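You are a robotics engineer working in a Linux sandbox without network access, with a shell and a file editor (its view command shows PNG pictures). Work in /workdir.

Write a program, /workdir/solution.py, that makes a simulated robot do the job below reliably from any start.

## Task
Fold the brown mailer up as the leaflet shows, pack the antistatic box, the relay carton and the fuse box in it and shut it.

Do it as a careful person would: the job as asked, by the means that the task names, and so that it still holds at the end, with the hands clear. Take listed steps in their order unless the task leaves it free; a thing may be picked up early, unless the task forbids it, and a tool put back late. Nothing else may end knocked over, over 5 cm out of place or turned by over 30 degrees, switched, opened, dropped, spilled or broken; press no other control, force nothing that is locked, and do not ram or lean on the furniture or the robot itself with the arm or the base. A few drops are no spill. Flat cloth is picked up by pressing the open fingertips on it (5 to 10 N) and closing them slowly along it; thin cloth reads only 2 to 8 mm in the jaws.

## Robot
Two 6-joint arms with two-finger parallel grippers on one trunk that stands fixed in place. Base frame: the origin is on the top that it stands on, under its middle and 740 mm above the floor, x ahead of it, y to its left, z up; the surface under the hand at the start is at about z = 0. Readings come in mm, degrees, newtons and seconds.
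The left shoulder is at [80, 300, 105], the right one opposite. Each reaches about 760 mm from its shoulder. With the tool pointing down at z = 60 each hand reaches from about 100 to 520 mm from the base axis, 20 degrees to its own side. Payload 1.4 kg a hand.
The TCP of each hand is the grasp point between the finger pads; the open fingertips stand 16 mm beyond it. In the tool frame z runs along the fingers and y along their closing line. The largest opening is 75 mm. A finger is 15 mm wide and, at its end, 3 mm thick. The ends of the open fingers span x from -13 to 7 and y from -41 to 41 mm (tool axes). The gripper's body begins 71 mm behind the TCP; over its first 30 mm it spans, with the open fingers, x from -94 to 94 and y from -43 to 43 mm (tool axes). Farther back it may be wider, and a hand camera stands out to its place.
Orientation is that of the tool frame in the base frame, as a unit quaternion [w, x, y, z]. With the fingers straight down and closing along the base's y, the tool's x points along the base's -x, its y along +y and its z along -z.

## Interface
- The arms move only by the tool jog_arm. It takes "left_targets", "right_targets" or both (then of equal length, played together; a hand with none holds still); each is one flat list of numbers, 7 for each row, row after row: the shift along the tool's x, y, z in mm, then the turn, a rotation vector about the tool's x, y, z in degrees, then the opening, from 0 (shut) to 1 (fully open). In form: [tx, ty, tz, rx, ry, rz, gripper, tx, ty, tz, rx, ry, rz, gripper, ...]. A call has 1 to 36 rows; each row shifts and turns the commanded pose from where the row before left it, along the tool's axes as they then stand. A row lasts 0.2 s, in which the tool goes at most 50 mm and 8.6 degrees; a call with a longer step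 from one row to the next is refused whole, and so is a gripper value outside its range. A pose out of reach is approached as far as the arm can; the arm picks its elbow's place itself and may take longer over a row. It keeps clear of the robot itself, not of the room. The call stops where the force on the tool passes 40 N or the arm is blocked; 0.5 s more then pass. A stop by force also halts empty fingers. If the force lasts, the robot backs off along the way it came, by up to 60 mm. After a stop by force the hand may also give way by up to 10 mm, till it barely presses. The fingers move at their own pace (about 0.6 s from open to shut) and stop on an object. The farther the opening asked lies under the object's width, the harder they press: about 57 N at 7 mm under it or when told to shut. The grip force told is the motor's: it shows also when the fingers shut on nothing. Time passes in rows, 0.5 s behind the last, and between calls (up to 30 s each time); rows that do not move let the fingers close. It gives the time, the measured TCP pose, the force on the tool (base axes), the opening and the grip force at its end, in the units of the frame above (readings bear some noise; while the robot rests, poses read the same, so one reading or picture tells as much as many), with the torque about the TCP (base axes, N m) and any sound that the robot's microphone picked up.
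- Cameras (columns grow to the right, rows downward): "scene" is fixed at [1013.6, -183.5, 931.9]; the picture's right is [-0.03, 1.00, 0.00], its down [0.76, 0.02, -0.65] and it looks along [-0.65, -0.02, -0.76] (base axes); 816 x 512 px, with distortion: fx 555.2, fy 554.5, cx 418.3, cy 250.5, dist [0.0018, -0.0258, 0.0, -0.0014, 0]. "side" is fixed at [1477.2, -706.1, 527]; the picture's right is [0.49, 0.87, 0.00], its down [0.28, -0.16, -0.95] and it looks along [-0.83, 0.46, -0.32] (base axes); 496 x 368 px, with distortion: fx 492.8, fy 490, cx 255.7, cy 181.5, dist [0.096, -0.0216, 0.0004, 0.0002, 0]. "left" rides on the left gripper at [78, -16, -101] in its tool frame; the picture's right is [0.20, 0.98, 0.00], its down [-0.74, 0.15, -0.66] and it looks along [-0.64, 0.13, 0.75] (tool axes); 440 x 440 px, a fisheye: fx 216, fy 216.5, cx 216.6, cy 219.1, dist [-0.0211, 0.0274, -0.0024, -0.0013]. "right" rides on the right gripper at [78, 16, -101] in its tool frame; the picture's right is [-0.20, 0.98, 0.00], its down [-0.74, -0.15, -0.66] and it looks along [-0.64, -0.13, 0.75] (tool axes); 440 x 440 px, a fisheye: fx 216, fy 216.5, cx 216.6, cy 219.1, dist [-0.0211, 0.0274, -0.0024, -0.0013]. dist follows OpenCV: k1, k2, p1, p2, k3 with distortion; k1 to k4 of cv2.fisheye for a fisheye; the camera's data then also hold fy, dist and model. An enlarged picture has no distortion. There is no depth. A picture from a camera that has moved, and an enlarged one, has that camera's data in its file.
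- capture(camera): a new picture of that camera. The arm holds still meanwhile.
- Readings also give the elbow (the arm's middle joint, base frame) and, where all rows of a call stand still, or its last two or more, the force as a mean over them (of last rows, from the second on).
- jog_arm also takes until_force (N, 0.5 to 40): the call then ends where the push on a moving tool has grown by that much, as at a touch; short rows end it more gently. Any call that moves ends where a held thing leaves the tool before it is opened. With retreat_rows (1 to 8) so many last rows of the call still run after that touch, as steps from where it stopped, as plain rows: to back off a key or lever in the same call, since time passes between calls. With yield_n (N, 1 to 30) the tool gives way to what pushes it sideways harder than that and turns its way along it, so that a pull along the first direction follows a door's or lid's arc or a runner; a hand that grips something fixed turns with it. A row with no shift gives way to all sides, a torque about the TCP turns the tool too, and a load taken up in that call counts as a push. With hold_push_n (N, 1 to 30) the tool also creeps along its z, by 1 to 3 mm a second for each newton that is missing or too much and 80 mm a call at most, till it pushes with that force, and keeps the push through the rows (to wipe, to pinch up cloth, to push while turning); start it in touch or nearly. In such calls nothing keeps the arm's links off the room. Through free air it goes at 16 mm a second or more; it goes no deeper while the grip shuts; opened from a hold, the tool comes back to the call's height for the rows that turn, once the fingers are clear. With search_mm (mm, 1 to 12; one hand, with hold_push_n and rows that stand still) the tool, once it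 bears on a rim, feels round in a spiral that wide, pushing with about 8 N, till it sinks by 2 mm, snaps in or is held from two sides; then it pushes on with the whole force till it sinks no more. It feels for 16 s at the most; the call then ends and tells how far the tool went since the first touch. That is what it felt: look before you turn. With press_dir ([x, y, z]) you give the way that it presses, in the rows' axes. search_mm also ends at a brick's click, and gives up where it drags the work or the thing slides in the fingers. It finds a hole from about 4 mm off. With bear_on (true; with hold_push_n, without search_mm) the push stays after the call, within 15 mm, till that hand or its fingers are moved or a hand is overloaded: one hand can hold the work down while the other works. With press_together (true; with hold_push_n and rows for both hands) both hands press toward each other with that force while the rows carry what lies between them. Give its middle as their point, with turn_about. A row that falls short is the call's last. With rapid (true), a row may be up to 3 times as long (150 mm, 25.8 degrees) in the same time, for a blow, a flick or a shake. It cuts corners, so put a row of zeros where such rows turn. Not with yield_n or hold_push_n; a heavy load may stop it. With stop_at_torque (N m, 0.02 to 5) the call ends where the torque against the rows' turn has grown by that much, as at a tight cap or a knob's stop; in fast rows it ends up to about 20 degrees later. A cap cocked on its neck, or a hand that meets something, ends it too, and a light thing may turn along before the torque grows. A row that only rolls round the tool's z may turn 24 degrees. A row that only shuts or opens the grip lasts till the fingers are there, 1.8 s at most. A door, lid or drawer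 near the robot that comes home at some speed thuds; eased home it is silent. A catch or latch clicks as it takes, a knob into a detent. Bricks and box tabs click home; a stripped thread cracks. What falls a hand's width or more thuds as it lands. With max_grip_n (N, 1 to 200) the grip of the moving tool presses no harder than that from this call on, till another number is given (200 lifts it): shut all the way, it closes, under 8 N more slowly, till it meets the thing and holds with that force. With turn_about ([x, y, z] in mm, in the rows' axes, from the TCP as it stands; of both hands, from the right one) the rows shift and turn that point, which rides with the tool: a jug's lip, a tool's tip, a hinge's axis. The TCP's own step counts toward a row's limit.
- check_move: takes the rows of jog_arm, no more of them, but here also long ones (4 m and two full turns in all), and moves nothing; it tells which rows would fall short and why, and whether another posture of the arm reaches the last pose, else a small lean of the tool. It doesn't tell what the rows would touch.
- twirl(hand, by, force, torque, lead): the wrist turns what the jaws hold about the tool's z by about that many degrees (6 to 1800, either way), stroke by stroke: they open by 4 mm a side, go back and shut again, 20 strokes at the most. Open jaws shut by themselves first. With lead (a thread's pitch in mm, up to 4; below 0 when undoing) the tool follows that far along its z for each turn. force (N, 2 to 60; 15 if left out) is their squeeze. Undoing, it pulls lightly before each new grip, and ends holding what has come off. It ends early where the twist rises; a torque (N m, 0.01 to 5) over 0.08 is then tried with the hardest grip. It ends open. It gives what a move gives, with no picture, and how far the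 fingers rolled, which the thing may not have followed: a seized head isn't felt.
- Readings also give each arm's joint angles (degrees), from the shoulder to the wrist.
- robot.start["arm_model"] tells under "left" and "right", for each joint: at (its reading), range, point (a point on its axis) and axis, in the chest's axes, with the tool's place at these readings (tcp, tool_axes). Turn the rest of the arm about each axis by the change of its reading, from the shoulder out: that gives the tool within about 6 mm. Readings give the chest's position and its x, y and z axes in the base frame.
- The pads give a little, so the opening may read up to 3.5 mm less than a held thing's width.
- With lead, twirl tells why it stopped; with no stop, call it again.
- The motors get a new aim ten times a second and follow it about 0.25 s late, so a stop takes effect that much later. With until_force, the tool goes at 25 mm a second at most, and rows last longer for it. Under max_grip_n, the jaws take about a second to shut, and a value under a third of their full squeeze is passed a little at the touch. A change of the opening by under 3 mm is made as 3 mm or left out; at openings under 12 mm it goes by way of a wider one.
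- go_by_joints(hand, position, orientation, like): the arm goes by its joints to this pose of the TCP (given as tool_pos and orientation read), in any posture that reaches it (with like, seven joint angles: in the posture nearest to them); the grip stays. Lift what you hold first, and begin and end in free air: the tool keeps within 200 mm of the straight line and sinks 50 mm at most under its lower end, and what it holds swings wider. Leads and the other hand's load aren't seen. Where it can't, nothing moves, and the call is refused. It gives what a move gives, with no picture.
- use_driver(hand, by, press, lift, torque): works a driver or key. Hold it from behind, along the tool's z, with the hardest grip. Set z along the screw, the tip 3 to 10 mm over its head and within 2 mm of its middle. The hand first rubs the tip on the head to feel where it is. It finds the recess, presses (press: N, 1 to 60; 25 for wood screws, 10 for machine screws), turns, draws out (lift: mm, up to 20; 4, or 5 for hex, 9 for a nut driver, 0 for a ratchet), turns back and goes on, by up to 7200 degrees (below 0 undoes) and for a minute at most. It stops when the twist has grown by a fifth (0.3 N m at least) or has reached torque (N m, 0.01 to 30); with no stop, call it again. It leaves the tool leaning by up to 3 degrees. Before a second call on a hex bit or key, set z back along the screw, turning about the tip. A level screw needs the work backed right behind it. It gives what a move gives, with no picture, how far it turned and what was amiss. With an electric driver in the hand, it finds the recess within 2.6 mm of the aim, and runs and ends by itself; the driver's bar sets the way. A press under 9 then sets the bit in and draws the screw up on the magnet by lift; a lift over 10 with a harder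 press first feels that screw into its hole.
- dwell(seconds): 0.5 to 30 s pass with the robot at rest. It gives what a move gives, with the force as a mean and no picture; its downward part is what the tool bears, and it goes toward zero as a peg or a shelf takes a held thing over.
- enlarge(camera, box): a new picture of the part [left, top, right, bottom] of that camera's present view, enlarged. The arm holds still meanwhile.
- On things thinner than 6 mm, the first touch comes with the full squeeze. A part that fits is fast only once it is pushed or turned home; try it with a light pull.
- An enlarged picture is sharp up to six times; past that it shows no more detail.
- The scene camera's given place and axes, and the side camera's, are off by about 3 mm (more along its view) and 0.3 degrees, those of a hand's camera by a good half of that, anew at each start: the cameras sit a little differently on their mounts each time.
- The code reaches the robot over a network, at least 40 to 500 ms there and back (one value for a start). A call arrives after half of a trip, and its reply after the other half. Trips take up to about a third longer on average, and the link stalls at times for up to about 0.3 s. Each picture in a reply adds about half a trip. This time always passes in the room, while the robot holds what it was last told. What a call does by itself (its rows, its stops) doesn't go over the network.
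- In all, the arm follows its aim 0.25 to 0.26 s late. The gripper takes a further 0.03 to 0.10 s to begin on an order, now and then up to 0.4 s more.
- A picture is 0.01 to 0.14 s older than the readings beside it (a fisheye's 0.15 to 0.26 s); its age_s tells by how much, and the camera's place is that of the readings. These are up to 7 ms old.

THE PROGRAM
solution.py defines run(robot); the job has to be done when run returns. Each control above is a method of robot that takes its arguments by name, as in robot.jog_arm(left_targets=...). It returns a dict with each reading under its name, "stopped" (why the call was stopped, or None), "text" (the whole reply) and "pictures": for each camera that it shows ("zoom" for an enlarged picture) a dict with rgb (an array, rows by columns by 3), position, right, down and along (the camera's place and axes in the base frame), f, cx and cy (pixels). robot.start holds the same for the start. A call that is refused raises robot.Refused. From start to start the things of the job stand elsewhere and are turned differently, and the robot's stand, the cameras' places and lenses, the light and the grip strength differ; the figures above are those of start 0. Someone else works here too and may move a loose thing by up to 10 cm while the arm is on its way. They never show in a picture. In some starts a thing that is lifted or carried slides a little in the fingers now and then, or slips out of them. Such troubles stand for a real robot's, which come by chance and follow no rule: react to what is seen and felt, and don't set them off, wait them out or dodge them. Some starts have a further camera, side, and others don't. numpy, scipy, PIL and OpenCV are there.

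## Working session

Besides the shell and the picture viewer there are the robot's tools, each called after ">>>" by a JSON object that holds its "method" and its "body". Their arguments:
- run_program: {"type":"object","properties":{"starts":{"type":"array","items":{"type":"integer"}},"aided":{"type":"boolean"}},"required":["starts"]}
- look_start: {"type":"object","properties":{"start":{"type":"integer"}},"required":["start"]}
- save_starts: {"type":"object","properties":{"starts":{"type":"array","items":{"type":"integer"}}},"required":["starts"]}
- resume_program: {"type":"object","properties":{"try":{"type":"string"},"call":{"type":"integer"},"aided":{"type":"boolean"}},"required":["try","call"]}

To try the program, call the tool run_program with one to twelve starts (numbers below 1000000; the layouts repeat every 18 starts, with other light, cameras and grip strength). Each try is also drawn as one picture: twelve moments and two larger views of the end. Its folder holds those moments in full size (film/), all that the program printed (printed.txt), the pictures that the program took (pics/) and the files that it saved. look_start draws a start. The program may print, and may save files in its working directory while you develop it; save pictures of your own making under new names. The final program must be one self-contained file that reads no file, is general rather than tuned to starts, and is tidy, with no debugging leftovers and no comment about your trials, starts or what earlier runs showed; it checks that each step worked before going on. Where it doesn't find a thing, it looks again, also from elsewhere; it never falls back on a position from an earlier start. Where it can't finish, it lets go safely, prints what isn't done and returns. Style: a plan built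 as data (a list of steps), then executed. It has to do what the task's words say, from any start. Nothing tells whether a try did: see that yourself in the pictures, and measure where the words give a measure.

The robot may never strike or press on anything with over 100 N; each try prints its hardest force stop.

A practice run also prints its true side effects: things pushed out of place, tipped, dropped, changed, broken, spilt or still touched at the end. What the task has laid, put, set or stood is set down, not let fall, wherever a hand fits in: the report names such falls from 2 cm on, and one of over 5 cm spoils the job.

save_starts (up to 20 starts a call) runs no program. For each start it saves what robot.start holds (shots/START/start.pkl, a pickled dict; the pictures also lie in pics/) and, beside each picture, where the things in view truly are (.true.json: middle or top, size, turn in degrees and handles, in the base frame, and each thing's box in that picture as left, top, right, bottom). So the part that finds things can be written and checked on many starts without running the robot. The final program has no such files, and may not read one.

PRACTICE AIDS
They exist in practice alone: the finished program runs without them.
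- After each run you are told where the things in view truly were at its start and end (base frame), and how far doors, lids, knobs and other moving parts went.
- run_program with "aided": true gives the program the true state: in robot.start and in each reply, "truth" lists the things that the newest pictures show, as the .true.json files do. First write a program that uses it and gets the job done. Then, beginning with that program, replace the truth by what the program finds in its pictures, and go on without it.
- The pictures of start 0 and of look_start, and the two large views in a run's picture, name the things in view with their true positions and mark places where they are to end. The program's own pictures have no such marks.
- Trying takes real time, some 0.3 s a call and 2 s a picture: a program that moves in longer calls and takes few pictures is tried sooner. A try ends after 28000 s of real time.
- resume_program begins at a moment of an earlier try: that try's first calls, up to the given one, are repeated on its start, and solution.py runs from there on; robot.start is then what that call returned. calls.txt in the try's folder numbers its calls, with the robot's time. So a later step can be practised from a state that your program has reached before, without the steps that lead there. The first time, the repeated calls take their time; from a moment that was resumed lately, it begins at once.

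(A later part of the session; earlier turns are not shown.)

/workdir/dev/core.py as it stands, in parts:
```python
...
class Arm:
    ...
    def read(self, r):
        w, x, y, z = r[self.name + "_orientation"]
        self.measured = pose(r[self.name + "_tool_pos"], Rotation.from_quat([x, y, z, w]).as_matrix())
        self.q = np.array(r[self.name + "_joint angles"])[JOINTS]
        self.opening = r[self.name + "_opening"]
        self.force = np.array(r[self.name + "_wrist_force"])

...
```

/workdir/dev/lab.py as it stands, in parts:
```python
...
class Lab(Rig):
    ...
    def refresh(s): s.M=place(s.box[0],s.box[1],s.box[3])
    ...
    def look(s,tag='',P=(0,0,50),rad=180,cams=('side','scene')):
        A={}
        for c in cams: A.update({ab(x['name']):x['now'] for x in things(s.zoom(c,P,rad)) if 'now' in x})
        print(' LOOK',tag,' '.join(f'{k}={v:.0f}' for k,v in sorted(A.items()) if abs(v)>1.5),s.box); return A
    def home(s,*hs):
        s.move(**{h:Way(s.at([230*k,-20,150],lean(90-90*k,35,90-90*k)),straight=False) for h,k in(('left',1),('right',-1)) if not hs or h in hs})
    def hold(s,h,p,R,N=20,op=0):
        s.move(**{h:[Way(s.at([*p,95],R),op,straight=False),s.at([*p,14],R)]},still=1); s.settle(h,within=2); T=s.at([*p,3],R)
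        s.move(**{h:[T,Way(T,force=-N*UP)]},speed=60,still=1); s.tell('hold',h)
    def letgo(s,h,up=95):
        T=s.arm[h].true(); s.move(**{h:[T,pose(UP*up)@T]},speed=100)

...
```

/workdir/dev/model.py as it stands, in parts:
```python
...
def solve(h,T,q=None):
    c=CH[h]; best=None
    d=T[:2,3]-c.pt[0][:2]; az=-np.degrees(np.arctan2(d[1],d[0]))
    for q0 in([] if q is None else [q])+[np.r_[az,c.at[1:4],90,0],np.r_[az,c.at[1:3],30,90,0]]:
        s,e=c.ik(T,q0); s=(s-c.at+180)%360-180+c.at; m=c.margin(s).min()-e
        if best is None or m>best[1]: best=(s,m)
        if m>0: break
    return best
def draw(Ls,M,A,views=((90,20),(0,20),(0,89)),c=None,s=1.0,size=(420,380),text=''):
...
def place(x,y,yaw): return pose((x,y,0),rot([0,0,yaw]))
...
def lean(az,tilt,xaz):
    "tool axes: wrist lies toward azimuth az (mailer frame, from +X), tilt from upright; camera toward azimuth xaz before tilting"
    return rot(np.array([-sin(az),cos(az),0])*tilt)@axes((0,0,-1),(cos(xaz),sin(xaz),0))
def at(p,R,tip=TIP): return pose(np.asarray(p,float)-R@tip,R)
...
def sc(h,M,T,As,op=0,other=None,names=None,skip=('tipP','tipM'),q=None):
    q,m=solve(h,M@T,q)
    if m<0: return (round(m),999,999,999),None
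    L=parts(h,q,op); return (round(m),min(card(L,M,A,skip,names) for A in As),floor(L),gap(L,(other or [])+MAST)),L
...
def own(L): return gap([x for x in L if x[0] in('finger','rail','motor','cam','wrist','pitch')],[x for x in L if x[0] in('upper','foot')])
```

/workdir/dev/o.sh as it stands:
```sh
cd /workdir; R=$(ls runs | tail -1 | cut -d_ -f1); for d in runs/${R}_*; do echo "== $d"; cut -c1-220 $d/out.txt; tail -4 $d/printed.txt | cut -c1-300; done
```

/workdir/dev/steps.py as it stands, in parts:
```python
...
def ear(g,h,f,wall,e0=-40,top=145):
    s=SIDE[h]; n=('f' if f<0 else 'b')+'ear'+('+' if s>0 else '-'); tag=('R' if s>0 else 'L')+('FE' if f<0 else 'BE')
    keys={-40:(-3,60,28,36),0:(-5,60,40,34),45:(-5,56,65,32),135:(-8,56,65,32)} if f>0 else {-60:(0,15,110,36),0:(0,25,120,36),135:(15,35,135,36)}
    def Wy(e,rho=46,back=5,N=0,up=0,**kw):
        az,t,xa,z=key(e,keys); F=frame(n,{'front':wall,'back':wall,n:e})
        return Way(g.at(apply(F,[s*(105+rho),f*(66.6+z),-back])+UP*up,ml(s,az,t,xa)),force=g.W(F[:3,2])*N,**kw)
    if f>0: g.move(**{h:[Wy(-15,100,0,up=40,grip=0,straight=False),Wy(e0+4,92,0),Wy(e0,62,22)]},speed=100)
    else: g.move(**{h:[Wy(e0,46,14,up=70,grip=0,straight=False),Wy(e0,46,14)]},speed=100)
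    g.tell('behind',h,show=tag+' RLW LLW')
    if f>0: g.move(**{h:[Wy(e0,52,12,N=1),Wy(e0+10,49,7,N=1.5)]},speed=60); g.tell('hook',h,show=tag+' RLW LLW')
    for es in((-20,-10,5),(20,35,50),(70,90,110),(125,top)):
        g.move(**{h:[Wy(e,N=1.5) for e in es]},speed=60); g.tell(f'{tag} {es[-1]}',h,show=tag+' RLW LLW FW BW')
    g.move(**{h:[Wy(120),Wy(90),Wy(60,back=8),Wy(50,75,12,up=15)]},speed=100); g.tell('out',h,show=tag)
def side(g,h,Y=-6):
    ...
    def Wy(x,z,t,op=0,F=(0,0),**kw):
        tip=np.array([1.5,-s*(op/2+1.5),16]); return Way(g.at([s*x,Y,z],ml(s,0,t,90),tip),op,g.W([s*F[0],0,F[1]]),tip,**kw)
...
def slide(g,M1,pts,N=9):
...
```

>>> {"method": "resume_program", "body": {"try": "024_start0", "call": 170, "aided": true}}

```text
start 0: the program ran to its end; ended at 247 s after 3 calls; force stops 0; side effects: spares mailer is still touched; picture: runs/025_start0/film.png
truly, at the start (base frame, mm): brown mailer middle [294.0, -70.0, 2.0], turned 100.0 degrees; antistatic box middle [561.0, -452.0, 9.0], turned -44.0 degrees; brown mailer inside top [290.0, -71.0, 3.0], turned 100.0 degrees; relay carton middle [516.0, -112.0, 9.0], turned 39.0 degrees; fuse box middle [452.0, -293.0, 9.0], turned -65.0 degrees; brown mailer left inner wall middle [331.0, -283.0, 2.0], turned to 0.0 degrees (shut 90.0, open 0.0); brown mailer left wall top middle [325.0, -247.0, 2.0], turned to 0.0 degrees (shut 90.0, open 0.0); brown mailer left front ear middle [415.0, -186.0, 2.0], turned to -0.0 degrees (shut 90.0, open 0.0); brown mailer left outer wall middle [318.0, -210.0, 2.0], turned to 0.0 degrees (shut 90.0, open 0.0); brown mailer left back ear middle [219.0, -220.0, 2.0], turned to 0.0 degrees (shut 90.0, open 0.0); brown mailer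 right inner wall middle [257.0, 144.0, 2.0], turned to 0.0 degrees (shut 90.0, open 0.0); brown mailer right front ear middle [368.0, 80.0, 2.0], turned to -0.0 degrees (shut 90.0, open 0.0); brown mailer right wall top middle [263.0, 107.0, 2.0], turned to 0.0 degrees (shut 90.0, open 0.0); brown mailer front wall middle [393.0, -53.0, 2.0], turned to 0.0 degrees (shut 90.0, open 0.0); brown mailer right outer wall middle [269.0, 71.0, 2.0], turned to 0.0 degrees (shut 90.0, open 0.0); brown mailer left lid wing middle [117.0, -225.0, 2.0], turned to 0.0 degrees (shut 90.0, open 0.0)
truly, at the end (base frame, mm): brown mailer middle [316.0, -36.0, 2.0], turned 91.0 degrees; antistatic box middle [561.0, -452.0, 9.0], turned -44.0 degrees; brown mailer inside top [312.0, -36.0, 3.0], turned 91.0 degrees; relay carton middle [574.0, -108.0, 9.0], turned 40.0 degrees; fuse box middle [503.0, -290.0, 9.0], turned -81.0 degrees; brown mailer left outer wall middle [318.0, -178.0, 2.0], turned to 0.1 degrees (shut 90.0, open 0.0); brown mailer back wall middle [245.0, -37.0, 35.0], turned to 82.1 degrees (shut 90.0, open 0.0); brown mailer front wall middle [382.0, -35.0, 35.0], turned to 91.2 degrees (shut 90.0, open 0.0); brown mailer right back ear middle [225.0, 91.0, 31.0], turned to -37.0 degrees (shut 90.0, open 0.0); brown mailer right lid wing middle [216.0, 85.0, 131.0], turned to 5.4 degrees (shut 90.0, open 0.0); brown mailer left back ear middle [229.0, -166.0, 31.0], turned to -36.9 degrees (shut 90.0, open 0.0); brown mailer left front ear middle [404.0, -162.0, 35.0], turned to -40.8 degrees (shut 90.0, open 0.0); brown mailer right inner wall middle [312.0, 180.0, 9.0], turned to 13.1 degrees (shut 90.0, open 0.0); brown mailer left wall top middle [319.0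, -216.0, 2.0], turned to 0.1 degrees (shut 90.0, open 0.0); brown mailer right wall top middle [313.0, 144.0, 2.0], turned to 0.1 degrees (shut 90.0, open 0.0); brown mailer right outer wall middle [314.0, 107.0, 2.0], turned to 0.2 degrees (shut 90.0, open 0.0)
truly, parts that move: brown mailer left inner wall turns from 90 (shut) to 0 (open) degrees: 0 at the start, 0 to 13.4 on the way, 13.4 at the end; brown mailer left wall top turns from 90 (shut) to 0 (open) degrees: 0 at the start, -0.7 to 0.1 on the way, 0.1 at the end; brown mailer left front ear turns from 90 (shut) to 0 (open) degrees: -0 at the start, -40.8 to -0 on the way, -40.8 at the end; brown mailer left outer wall turns from 90 (shut) to 0 (open) degrees: 0 at the start, 0 to 0.1 on the way, 0.1 at the end; brown mailer left back ear turns from 90 (shut) to 0 (open) degrees: 0 at the start, -36.9 to 0 on the way, -36.9 at the end; brown mailer right inner wall turns from 90 (shut) to 0 (open) degrees: 0 at the start, 0 to 13.1 on the way, 13.1 at the end; brown mailer right front ear turns from 90 (shut) to 0 (open) degrees: -0 at the start, -40.8 to -0 on the way, -40.8 at the end; brown mailer right wall top turns from 90 (shut) to 0 (open) degrees: 0 at the start, -0.7 to 0.1 on the way, 0.1 at the end
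```

```bash
cd /workdir; sh dev/o.sh
```

```text
== runs/025_start0
  NOTE 246.2 left hand out of reach, approached as far as the arm can: row 9 (row 9: the arm would meet the robot's body; short by 10.0 mm and 1.0 degrees)
FAILED reach
 LOOK  BW=82 FW=91 LBE=-37 LFE=-41 RBE=-37 RIW=13 RLW=5 (316.0, -36.0, 2.0, 91.0, 0)
```

```bash
cd /workdir; sed -n '1,200p' runs/025_start0/printed.txt | head; cat > /tmp/t.py <<'E'
import sys; sys.path.insert(0,'/workdir/dev')
from model import *
A={'back':82,'lid':-14,'bear+':-40,'fear+':-41,'fear-':-41,'inner+':13,'inner-':13,'front':92}
M=place(316,-36,91); ims=[]
for p,k in(([201,97,74],(-4,60,36)),([179,125,30],(-3,60,30)),([138,128,36],(-3,60,28))):
    r,L=sc('left',M,at(p,lean(*k)),[A]); print(r,own(L),solve('left',M@at(p,lean(*k)))[0]); ims.append(draw([L],M,A,views=((0,89),(90,5)),c=(200,200,100),s=0.8,size=(380,380)))
cv2.imwrite('out/m1.png',np.hstack(ims[:2]))
E
python3 /tmp/t.py
```

```text
(28, (44, 'finger/wing+'), (65, 'cam'), (148, 'tipP/mast')) (19, 'cam/upper') [ -0.6 -11.7 137.5  60.4  30.2 -57.2]
(21, (31, 'finger/wing+'), (15, 'cam'), (135, 'tipP/mast')) (4, 'cam/foot') [  7.7 -20.5 154.   36.7  30.5 -45.7]
(18, (-5, 'finger/wing+'), (19, 'cam'), (123, 'tipP/mast')) (16, 'cam/foot') [ 22.2 -25.7 157.5  17.3  35.6 -22.7]
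```

View /workdir/out/m1.png

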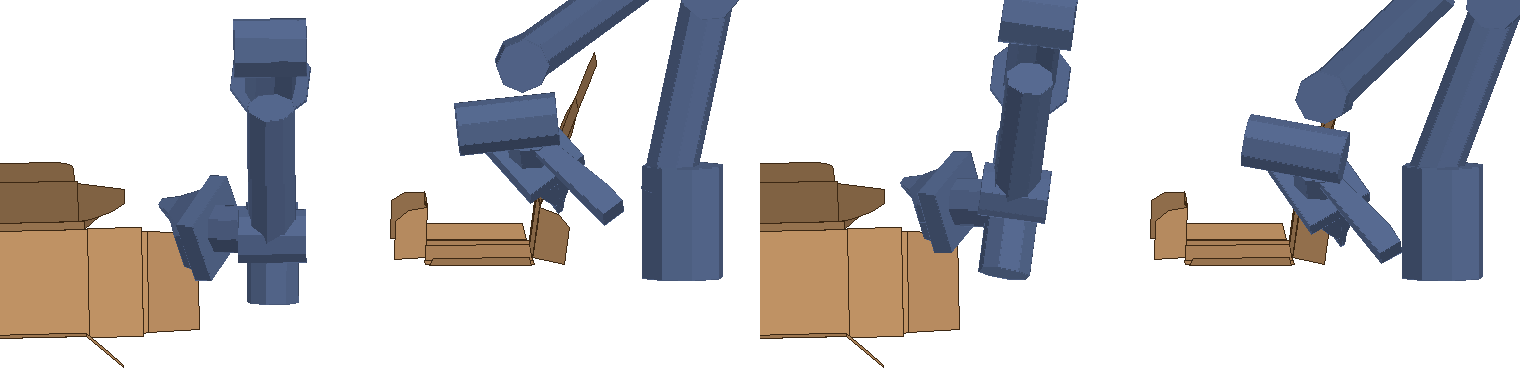

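```bash
cd /workdir; python3 - <<'E'
s=open('/workdir/dev/steps.py').read()
s=s.replace("keys={-40:(-3,60,28,36),0:(-5,60,40,34)","keys={-40:(-5,58,32,31),0:(-5,58,45,32)")
s=s.replace("Wy(e0+4,92,0),Wy(e0,62,22)]","Wy(e0+4,90,0),Wy(e0,66,16)]").replace("[Wy(e0,52,12,N=1),Wy(e0+10,49,7,N=1.5)]","[Wy(e0,55,8,N=1),Wy(e0+10,50,6,N=1.5)]")
open('/workdir/dev/steps.py','w').write(s)
E
cat > solution.py <<'E'
import sys; sys.path.insert(0,'/workdir/dev')
from steps import *
@guarded
def run(g):
    g.letgo('right'); g.home(); g.refresh()
    slide(g,place(362,-35,90),{'left':(145,0),'right':(-145,0)}); g.home('left')
    g.hold('right',(-50,0),lean(180,25,180),op=50)
    ear(g,'left',1,82); g.look(); ear(g,'left',-1,92); g.home('left'); A=g.look()
    if g.A['RFE']<50 or g.A['RBE']<50: return
    side(g,'left')
E
```

```text
(no output)
```

>>> {"method": "resume_program", "body": {"try": "024_start0", "call": 170, "aided": true}}

```text
start 0: the program ran to its end; ended at 321 s after 55 calls; force stops 0; side effects: spares mailer is still touched; spares mailer right inner is still touched; picture: runs/026_start0/film.png
truly, at the start (base frame, mm): brown mailer middle [294.0, -70.0, 2.0], turned 100.0 degrees; antistatic box middle [561.0, -452.0, 9.0], turned -44.0 degrees; brown mailer inside top [290.0, -71.0, 3.0], turned 100.0 degrees; relay carton middle [516.0, -112.0, 9.0], turned 39.0 degrees; fuse box middle [452.0, -293.0, 9.0], turned -65.0 degrees; brown mailer left inner wall middle [331.0, -283.0, 2.0], turned to 0.0 degrees (shut 90.0, open 0.0); brown mailer left wall top middle [325.0, -247.0, 2.0], turned to 0.0 degrees (shut 90.0, open 0.0); brown mailer left front ear middle [415.0, -186.0, 2.0], turned to -0.0 degrees (shut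 90.0, open 0.0); brown mailer left outer wall middle [318.0, -210.0, 2.0], turned to 0.0 degrees (shut 90.0, open 0.0); brown mailer left back ear middle [219.0, -220.0, 2.0], turned to 0.0 degrees (shut 90.0, open 0.0); brown mailer right inner wall middle [257.0, 144.0, 2.0], turned to 0.0 degrees (shut 90.0, open 0.0); brown mailer right front ear middle [368.0, 80.0, 2.0], turned to -0.0 degrees (shut 90.0, open 0.0); brown mailer right wall top middle [263.0, 107.0, 2.0], turned to 0.0 degrees (shut 90.0, open 0.0); brown mailer front wall middle [393.0, -53.0, 2.0], turned to 0.0 degrees (shut 90.0, open 0.0); brown mailer right outer wall middle [269.0, 71.0, 2.0], turned to 0.0 degrees (shut 90.0, open 0.0); brown mailer left lid wing middle [117.0, -225.0, 2.0], turned to 0.0 degrees (shut 90.0, open 0.0)
truly, at the end (base frame, mm): brown mailer middle [358.0, -36.0, 2.0], turned 90.0 degrees; antistatic box middle [561.0, -452.0, 9.0], turned -44.0 degrees; brown mailer inside top [354.0, -36.0, 3.0], turned 90.0 degrees; relay carton middle [574.0, -108.0, 9.0], turned 40.0 degrees; fuse box middle [503.0, -290.0, 9.0], turned -81.0 degrees; brown mailer right wall top middle [358.0, 68.0, 69.0], turned to 98.4 degrees (shut 90.0, open 0.0); brown mailer right inner wall middle [358.0, 39.0, 47.0], turned to 31.1 degrees (shut 90.0, open 0.0); brown mailer right outer wall middle [358.0, 72.0, 36.0], turned to 90.3 degrees (shut 90.0, open 0.0); brown mailer right front ear middle [397.0, 69.0, 36.0], turned to 89.8 degrees (shut 90.0, open 0.0); brown mailer right back ear middle [319.0, 69.0, 36.0], turned to 89.8 degrees (shut 90.0, open 0.0); brown mailer left outer wall middle [358.0, -179.0, 2.0], turned to 0.1 degrees (shut 90.0, open 0.0); brown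 mailer back wall middle [289.0, -36.0, 36.0], turned to 85.9 degrees (shut 90.0, open 0.0); brown mailer front wall middle [427.0, -36.0, 35.0], turned to 85.9 degrees (shut 90.0, open 0.0); brown mailer left back ear middle [271.0, -165.0, 33.0], turned to -36.9 degrees (shut 90.0, open 0.0); brown mailer right lid wing middle [269.0, 86.0, 133.0], turned to 5.4 degrees (shut 90.0, open 0.0); brown mailer left front ear middle [446.0, -164.0, 33.0], turned to -40.6 degrees (shut 90.0, open 0.0)
truly, parts that move: brown mailer left inner wall turns from 90 (shut) to 0 (open) degrees: 0 at the start, 0 to 13.4 on the way, 13.4 at the end; brown mailer left wall top turns from 90 (shut) to 0 (open) degrees: 0 at the start, 0 to 0.3 on the way, 0.3 at the end; brown mailer left front ear turns from 90 (shut) to 0 (open) degrees: -0 at the start, -40.8 to -0 on the way, -40.6 at the end; brown mailer left outer wall turns from 90 (shut) to 0 (open) degrees: 0 at the start, 0 to 0.1 on the way, 0.1 at the end; brown mailer left back ear turns from 90 (shut) to 0 (open) degrees: 0 at the start, -36.9 to 0 on the way, -36.9 at the end; brown mailer right inner wall turns from 90 (shut) to 0 (open) degrees: 0 at the start, 0 to 46.6 on the way, 31.1 at the end; brown mailer right front ear turns from 90 (shut) to 0 (open) degrees: -0 at the start, -40.8 to 136.4 on the way, 89.8 at the end; brown mailer right wall top turns from 90 (shut) to 0 (open) degrees: 0 at the start, 0 to 98.4 on the way, 98.4 at the end
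```

```bash
cd /workdir; sh dev/o.sh
```

```text
== runs/026_start0
slide t=255 | l (148,-44,0) e(1,2,-3) P(0.5,-3.4,-7.7) | r (-150,-37,1) e(-3,4,-2) P(-0.5,-3.7,-8.8) |  box(-1,-37,2) -1
slide t=256 | l (148,-48,0) e(3,1,-3) P(0.3,-3.5,-7.9) | r (-149,-41,0) e(-4,5,-3) P(-0.2,-3.6,-9.0) |  box(-1,-41,2) -1
slid (357.0, -36.0, 2.0, 90.0, 0)
hold t=265 | r (-55,4,-0) e(-5,4,-3) P(-0.0,-0.3,-20.3) o50 |  box(0,0,2) 0
behind t=268 | l (146,128,27) e(1,2,2) P(-2.1,-1.2,-1.8) | RBE=-45 RLW=5 box(0,0,2) 0
hook t=270 | l (148,120,35) e(3,18,7) P(-5.1,-5.0,-5.3) | RBE=-42 RLW=5 box(0,0,2) 0
RBE 5 t=271 | l (162,73,34) e(10,-0,1) P(-8.1,-2.7,-4.5) | RBE=1 RLW=5 FW=91 BW=99 box(0,-1,2) 0
RBE 50 t=272 | l (141,39,40) e(1,-2,3) P(-1.9,-1.6,-0.4) | RBE=44 RLW=5 FW=91 BW=93 box(0,-1,2) 0
RBE 110 t=274 | l (96,26,42) e(0,0,2) P(-1.3,-0.5,-0.2) | RBE=104 RLW=5 FW=91 BW=91 box(0,-1,2) 0
RBE 145 t=275 | l (72,41,38) e(1,1,0) P(0.6,0.1,0.2) | RBE=141 RLW=5 FW=91 BW=82 box(0,-1,2) 0
out t=278 | l (165,21,57) e(2,-2,2) P(0.2,-0.3,-0.1) | RBE=72 box(0,-1,2) 0
 LOOK  BW=82 FW=91 LBE=-37 LFE=-41 RBE=72 RIW=13 RLW=5 (358.0, -36.0, 2.0, 90.0, 0)
behind t=281 | l (132,-108,36) e(2,-1,-3) P(0.8,-0.3,1.0) | RFE=-40 box(0,-1,2) 0
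RFE 5 t=283 | l (153,-62,36) e(1,6,-2) P(0.7,0.2,0.5) | RFE=14 FW=91 BW=82 box(0,-1,2) 0
RFE 50 t=285 | l (139,-34,37) e(-0,1,0) P(0.0,0.3,0.6) | RFE=49 FW=91 BW=82 box(0,-1,2) 0
RFE 110 t=286 | l (95,-23,38) e(-0,-3,2) P(-0.6,-0.7,-0.1) | RFE=104 FW=89 BW=82 box(0,-1,2) 0
RFE 145 t=288 | l (72,-40,41) e(1,-6,5) P(-0.8,-1.0,-0.8) | RFE=136 FW=83 BW=82 box(0,-1,2) 0
out t=290 | l (166,-18,51) e(2,-1,0) P(0.3,-0.2,0.2) | RFE=69 box(0,-1,2) 0
 LOOK  BW=82 FW=83 L=-14 LBE=-37 LFE=-41 LIW=13 RIW=13 RLW=5 (358.0, -36.0, 2.0, 90.0, 0)
by B=[261.8   6.2] t=299 | l (263,-5,5) e(-0,1,-1) P(1.4,-0.1,1.0) | ROW=-0 RWT=0 RIW=13 FW=83 BW=82 box(0,-1,2) 0
in B=[219.3   1.1] t=301 | l (220,-5,-0) e(-1,1,-4) P(1.0,-0.1,0.7) | ROW=3 RWT=2 RIW=17 RFE=69 RBE=71 FW=83 BW=82 box(0,-1,2) 0
up 15 B=[212.3  33.3] t=302 | l (213,-6,32) e(-2,0,3) P(0.7,-0.5,0.9) | ROW=10 RWT=6 RIW=22 RFE=69 RBE=71 FW=83 BW=82 box(0,-1,2) 0
up 30 B=[201.7  57.6] t=303 | l (202,-6,56) e(-2,-0,1) P(1.1,-0.1,1.7) | ROW=22 RWT=6 RIW=23 RFE=69 RBE=71 FW=83 BW=82 box(0,-1,2) 0
up 45 B=[186.5  81. ] t=304 | l (187,-8,80) e(1,-2,2) P(-0.9,-0.2,0.5) | ROW=26 RWT=14 RIW=35 RFE=70 RBE=71 FW=82 BW=82 box(0,-1,2) 0
up 60 B=[161.6 100. ] t=306 | l (163,-9,99) e(-1,-3,3) P(-0.7,-0.0,0.4) | ROW=42 RWT=14 RIW=34 RFE=79 RBE=78 FW=83 BW=82 box(0,-1,2) 0
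up 75 B=[133.8 113. ] t=307 | l (135,-9,112) e(-3,-3,5) P(-0.8,0.1,-0.5) | ROW=60 RWT=12 RIW=30 RFE=84 RBE=83 FW=83 BW=82 box(0,-1,2) 0
up 88 B=[108.  116.9] t=308 | l (109,-9,116) e(-4,-3,5) P(-0.7,0.1,-0.8) | ROW=73 RWT=11 RIW=29 RFE=86 RBE=86 FW=83 BW=82 box(0,-1,2) 0
 LOOK  BW=82 FW=83 LBE=-37 LFE=-41 RBE=86 RFE=86 RIW=29 RLW=5 ROW=73 RWT=11 (358.0, -36.0, 2.0, 90.0, 0)
over 20 B=[ 83.2 116.2] t=309 | l (93,-8,110) e(-11,-2,8) P(-0.7,-0.3,-1.8) o20 | ROW=85 RWT=10 RIW=28 RFE=89 RBE=89 FW=83 BW=82 box(0,-1,2) 0
over 45 B=[ 70.8 106.1] t=310 | l (90,-7,96) e(-8,-1,6) P(-0.5,-0.1,-3.1) o40 | ROW=90 RWT=13 RIW=33 RFE=90 RBE=90 FW=83 BW=82 box(0,-1,2) 0
over 70 B=[61.2 92.7] t=311 | l (82,-7,83) e(-7,-1,6) P(-0.1,-0.3,-4.5) o43 | ROW=90 RWT=17 RIW=46 RFE=90 RBE=90 FW=83 BW=82 box(0,-1,2) 0
over 90 B=[60.  90.1] t=312 | l (81,-6,81) e(-5,-0,17) P(-1.4,-0.6,-9.4) o43 | ROW=90 RWT=20 RIW=47 RFE=90 RBE=90 FW=83 BW=82 box(0,-1,2) 0
 LOOK  BW=82 FW=83 LBE=-37 LFE=-41 RBE=90 RFE=90 RIW=47 RLW=5 ROW=90 RWT=20 (358.0, -36.0, 2.0, 90.0, 0)
down 58 B=[57.8 86.3] t=314 | l (80,-7,79) e(-8,-1,27) P(-2.6,-0.6,-14.1) o43 | ROW=90 RWT=28 RIW=42 RFE=90 RBE=90 FW=83 BW=82 box(0,-1,2) 0
down 45 B=[57.5 79.3] t=314 | l (78,-7,75) e(-11,-1,33) P(-2.1,-0.5,-16.6) o40 | ROW=90 RWT=48 RIW=32 RFE=91 RBE=91 FW=83 BW=82 box(0,-1,2) 0
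down 34 B=[58.4 71.8] t=316 | l (78,-7,69) e(-14,-1,36) P(-1.6,-0.7,-18.3) o36 | ROW=90 RWT=76 RIW=30 RFE=92 RBE=93 FW=83 BW=83 box(0,-1,2) 0
 LOOK  BW=83 FW=84 LBE=-37 LFE=-41 RBE=93 RFE=92 RIW=30 RLW=5 ROW=90 RWT=76 (358.0, -36.0, 2.0, 90.0, 0)
shut 24 B=[71.2 67.3] t=317 | l (85,-7,66) e(-13,-1,34) P(-0.1,-0.4,-15.5) o24 | ROW=90 RWT=88 RIW=28 RFE=91 RBE=92 FW=84 BW=84 box(0,-1,2) 0
shut 12 B=[84.6 64.8] t=319 | l (92,-8,64) e(-12,-2,32) P(-0.1,-0.3,-15.0) o12 | ROW=90 RWT=96 RIW=28 RFE=90 RBE=90 FW=86 BW=86 box(0,-1,2) 0
shut 0 B=[93.7 61.8] t=320 | l (95,-7,62) e(-8,-1,30) P(-0.2,-0.1,-13.8) | ROW=90 RWT=98 RIW=31 RFE=90 RBE=90 FW=86 BW=86 box(0,-1,2) 0
 LOOK  BW=86 FW=86 LBE=-37 LFE=-41 RBE=90 RFE=90 RIW=31 RLW=5 ROW=90 RWT=98 (358.0, -36.0, 2.0, 90.0, 0)
```

```bash
cd /workdir; ls; ls dev runs; cat dev/core.py
```

```text
dev
out
pics
runs
shots
solution.py
start0
dev:
__pycache__
cal1.py
cal2.py
cam.py
core.py
dp.py
flat.py
geo0.py
id1.py
kin.py
lab.py
model.py
montage.py
o.sh
ops.py
rig.py
states.pkl
steps.py
z.sh

runs:
002_start0
003_start0
004_start0
005_start0
006_start0
007_start0
008_start0
009_start0
010_start0
011_start0
012_start0
013_start0
014_start0
014_start1
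014_start2
015_start0
016_start0
017_start0
018_start0
019_start0
020_start0
020_start1
020_start4
021_start0
022_start0
023_start0
024_start0
025_start0
026_start0
import numpy as np, cv2
from scipy.spatial.transform import Rotation
from scipy.optimize import least_squares

HANDS = ("left", "right")
UP = np.array([0.0, 0.0, 1.0])
TIP = np.array([1.5, 0.0, 16.0])             # end of the shut fingers, tool axes
JOINTS = [0, 1, 3, 4, 5, 6]                  # the readings that belong to real joints
STIFFNESS = np.array([80, 80, 80, 10, 10, 10.0])       # N m / rad
STICTION = np.array([0.16, 0.17, 0.25, 0.24, 0.22, 0.18])   # degrees that a joint trails


def sin(a): return np.sin(np.radians(a))
def cos(a): return np.cos(np.radians(a))
def unit(v): return np.asarray(v, float) / np.linalg.norm(v)
def wrap(a): return (a + 180) % 360 - 180
def rot(v): return cv2.Rodrigues(np.radians(np.asarray(v, float)))[0]
def rotvec(R): return np.degrees(Rotation.from_matrix(R).as_rotvec())
def apply(T, P): return np.asarray(P, float) @ T[:3, :3].T + T[:3, 3]
def inv(T): return pose(-T[:3, :3].T @ T[:3, 3], T[:3, :3].T)
def place(x, y, yaw): return pose((x, y, 0), rot([0, 0, yaw]))
def heading(T): return np.degrees(np.arctan2(T[1, 0], T[0, 0]))


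def pose(p=(0, 0, 0), R=None):
    T = np.eye(4)
    T[:3, 3] = p
    if R is not None:
        T[:3, :3] = R
    return T


def blend(A, B, s):
    turn = rotvec(A[:3, :3].T @ B[:3, :3])
    return pose(A[:3, 3] + s * (B[:3, 3] - A[:3, 3]), A[:3, :3] @ rot(s * turn))


def axes(z, x):
    z = unit(z)
    x = unit(np.asarray(x, float) - np.dot(x, z) * z)
    return np.c_[x, np.cross(z, x), z]


def lean(toward, tilt, camera):
    """Tool axes: fingers down, camera at azimuth `camera`, then the wrist tilted to azimuth `toward`."""
    return rot(np.array([-sin(toward), cos(toward), 0]) * tilt) @ axes(-UP, (cos(camera), sin(camera), 0))


def at(p, R, tip=TIP):
    """The tool pose with axes R that puts the tool's point `tip` at p."""
    return pose(np.asarray(p, float) - R @ tip, R)


class Failed(Exception):
    """A step did not work."""


class Way:
    """A point of a path: true tool pose, opening (mm), and a force to be put on the point `tip`."""

    def __init__(self, T=None, grip=None, force=None, tip=TIP, straight=True):
        self.T, self.grip, self.force, self.tip, self.straight = T, grip, force, tip, straight


class Arm:
    def __init__(self, name, model, reading):
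        self.name = name
        self.zero = np.array(model["at"])[JOINTS]
        self.limits = np.array(model["range"], float)[JOINTS]
        self.points = np.array(model["point"])[JOINTS] + [0, 0, 105]
        self.axes = np.array([unit(a) for a in np.array(model["axis"])[JOINTS]])
        u, _, v = np.linalg.svd(np.array(model["tool_axes"]).T)
        self.tool = pose(np.array(model["tcp"]) + [0, 0, 105], u @ v)
        self.offset = np.zeros(6)            # true joint angles less the readings
        self.trim = np.zeros(6)
        self.read(reading)
        self.grip = min(75.0, self.opening)
        self.restart()

    def read(self, r):
        w, x, y, z = r[self.name + "_orientation"]
        self.measured = pose(r[self.name + "_tool_pos"], Rotation.from_quat([x, y, z, w]).as_matrix())
        self.q = np.array(r[self.name + "_joint angles"])[JOINTS]
        self.opening = r[self.name + "_opening"]
        self.force = np.array(r[self.name + "_wrist_force"])

    def restart(self):
        """The robot has dropped its aim and goes on from where it stands."""
        self.command = self.measured
        self.goal, self.bend, self.drag = self.q + self.offset, np.zeros(6), np.zeros(6)
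        self.trim = np.zeros(6)

    def chain(self, q):
        R, t, points, turn_axes = np.eye(3), np.zeros(3), [], []
        for p, a, angle in zip(self.points, self.axes, q - self.zero):
            points.append(R @ p + t)
            turn_axes.append(R @ a)
            Q = rot(a * angle)
            t, R = t + R @ (p - Q @ p), R @ Q
        return pose(t, R) @ self.tool, np.array(points), np.array(turn_axes)

    def fk(self, q):
        return self.chain(q)[0]

    def ik(self, T, q=None, tip=TIP, margin=2.0):
        """True joint angles for pose T; at a joint's end the tip's place goes before the tool's turn."""
        low, high = self.limits[:, 0] + self.offset + margin, self.limits[:, 1] + self.offset - margin
        q = np.clip(self.goal if q is None else q, low, high)
        for _ in range(60):
            F, P, A = self.chain(q)
            x = apply(F, tip)
            error = np.r_[apply(T, tip) - x, 40 * np.radians(rotvec(T[:3, :3] @ F[:3, :3].T))]
            J = np.vstack([np.cross(A, x - P).T, 40 * A.T])
            for _ in range(2):
                step = np.degrees(np.linalg.solve(J.T @ J + 4 * np.eye(6), J.T @ error))
                held = ((q <= low) & (step < 0)) | ((q >= high) & (step > 0))
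                if not held.any():
                    break
                J[:, held] = 0
            q = np.clip(q + step * min(1, 20 / (np.abs(step).max() + 1e-9)), low, high)
            if np.abs(step).max() < 0.005:
                break
        return q

    def true(self):
        return self.fk(self.q + self.offset) @ inv(self.fk(self.q)) @ self.measured

    def tip(self, tip=TIP):
        return apply(self.true(), tip)

    def yielding(self, q, force, tip):
        """How far the soft joints give when the point `tip` presses with `force`."""
        if force is None:
            return np.zeros(6)
        T, P, A = self.chain(q)
        return np.degrees(np.cross(A, apply(T, tip) - P) @ np.asarray(force, float) / 1000 / STIFFNESS)

    def pressing(self, tip=TIP):
        """The force that the point `tip` puts on what it touches, from how far the joints give."""
        q = self.q + self.offset
        T, P, A = self.chain(q)
        give = np.degrees(np.cross(A, apply(T, tip) - P) / 1000 / STIFFNESS[:, None])
        return np.linalg.lstsq(give, self.goal + self.bend + self.trim - q, rcond=None)[0]

    def knots(self, way):
        """Joint angles along the way from the present goal to the next."""
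        if way.T is None:
            return np.array([self.goal, self.goal])
        path, A = [self.goal], self.fk(self.goal)
        length = max(np.linalg.norm(way.T[:3, 3] - A[:3, 3]) / 25, np.linalg.norm(rotvec(A[:3, :3].T @ way.T[:3, :3])) / 12)
        count = int(length) + 1 if way.straight else 1
        shift = pose(way.tip)
        for i in range(1, count + 1):
            path.append(self.ik(blend(A @ shift, way.T @ shift, i / count) @ inv(shift), path[-1], way.tip))


class Rig:
    """Moves the two arms through true poses."""

    def __init__(self, robot, model):
        self.robot, self.reading = robot, robot.start
        self.arm = {h: Arm(h, model[h], robot.start) for h in HANDS}

    def take(self, reading):
        self.reading = reading
        for arm in self.arm.values():
            arm.read(reading)

    def move(self, speed=150, turn=40, still=0, squeeze=None, **paths):
        paths = {h: [w if isinstance(w, Way) else Way(w) for w in (p if isinstance(p, list) else [p])] for h, p in paths.items()}
        rows = {h: [] for h in paths}
        for i in range(max(map(len, paths.values()))):
            legs, count = {}, 1
            for h, path in paths.items():
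                arm, way = self.arm[h], path[i] if i < len(path) else Way()
                knots = arm.knots(way)
                bend = arm.bend if way.T is None and way.force is None else arm.yielding(knots[-1], way.force, way.tip)
                legs[h] = knots, bend
                arm.grip = arm.grip if way.grip is None else way.grip
                marks = [arm.fk(self.along(arm, knots, bend, s)) for s in np.linspace(0, 1, 7)]
                for A, B in zip(marks, marks[1:]):
                    step = inv(A) @ B
                    count = max(count, 30 * np.linalg.norm(step[:3, 3]) / speed, 30 * np.linalg.norm(rotvec(step[:3, :3])) / turn)
            count = int(np.ceil(count))
            for h, (knots, bend) in legs.items():
                arm, before = self.arm[h], knots[0]
                for s in np.arange(1, count + 1) / count:
                    q = self.along(arm, knots, bend, s, bent=False)
                    arm.drag = np.clip(arm.drag + 0.5 * (q - before), -STICTION, STICTION)
                    rows[h].append(self.row(arm, self.along(arm, knots, bend, s) + arm.drag + arm.trim - arm.offset))
                    before = q
                arm.goal, arm.bend = knots[-1], bend
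        for h in rows:
            rows[h] += [[0.0] * 6 + [self.arm[h].grip / 75]] * still
        options = {} if squeeze is None else {"max_grip_n": squeeze}
        for a in range(0, max(map(len, rows.values())), 36):
            self.take(self.robot.jog_arm(**{h + "_targets": [float(x) for r in rows[h][a:a + 36] for x in r] for h in rows}, **options))
            if self.reading["stopped"] or "out of reach" in self.reading["text"]:
                for h in rows:
                    if self.reading["stopped"] or h + " hand out of reach" in self.reading["text"]:
                        self.arm[h].restart()
                return False
        return True

    @staticmethod
    def along(arm, knots, bend, s, bent=True):
        q = np.array([np.interp(s, np.linspace(0, 1, len(knots)), column) for column in knots.T])
        return q + arm.bend + s * (bend - arm.bend) if bent else q

    @staticmethod
    def row(arm, q):
        aim = arm.fk(np.clip(q, arm.limits[:, 0] + 0.5, arm.limits[:, 1] - 0.5))
        step, arm.command = inv(arm.command) @ aim, aim
        return [*step[:3, 3], *rotvec(step[:3, :3]), arm.grip / 75]

    def settle(self, *hands, within=1.2):
        """In free air: trim the aim until the hands stand where they should."""
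        for _ in range(3):
            off = [h for h in hands if np.linalg.norm(self.arm[h].tip() - apply(self.arm[h].fk(self.arm[h].goal), TIP)) > within]
            if not off:
                return
            for h in off:
                arm = self.arm[h]
                arm.trim = np.clip(arm.trim + 0.8 * (arm.goal - arm.offset - arm.q), -1, 1)
            self.move(still=1, **{h: Way() for h in off})
```

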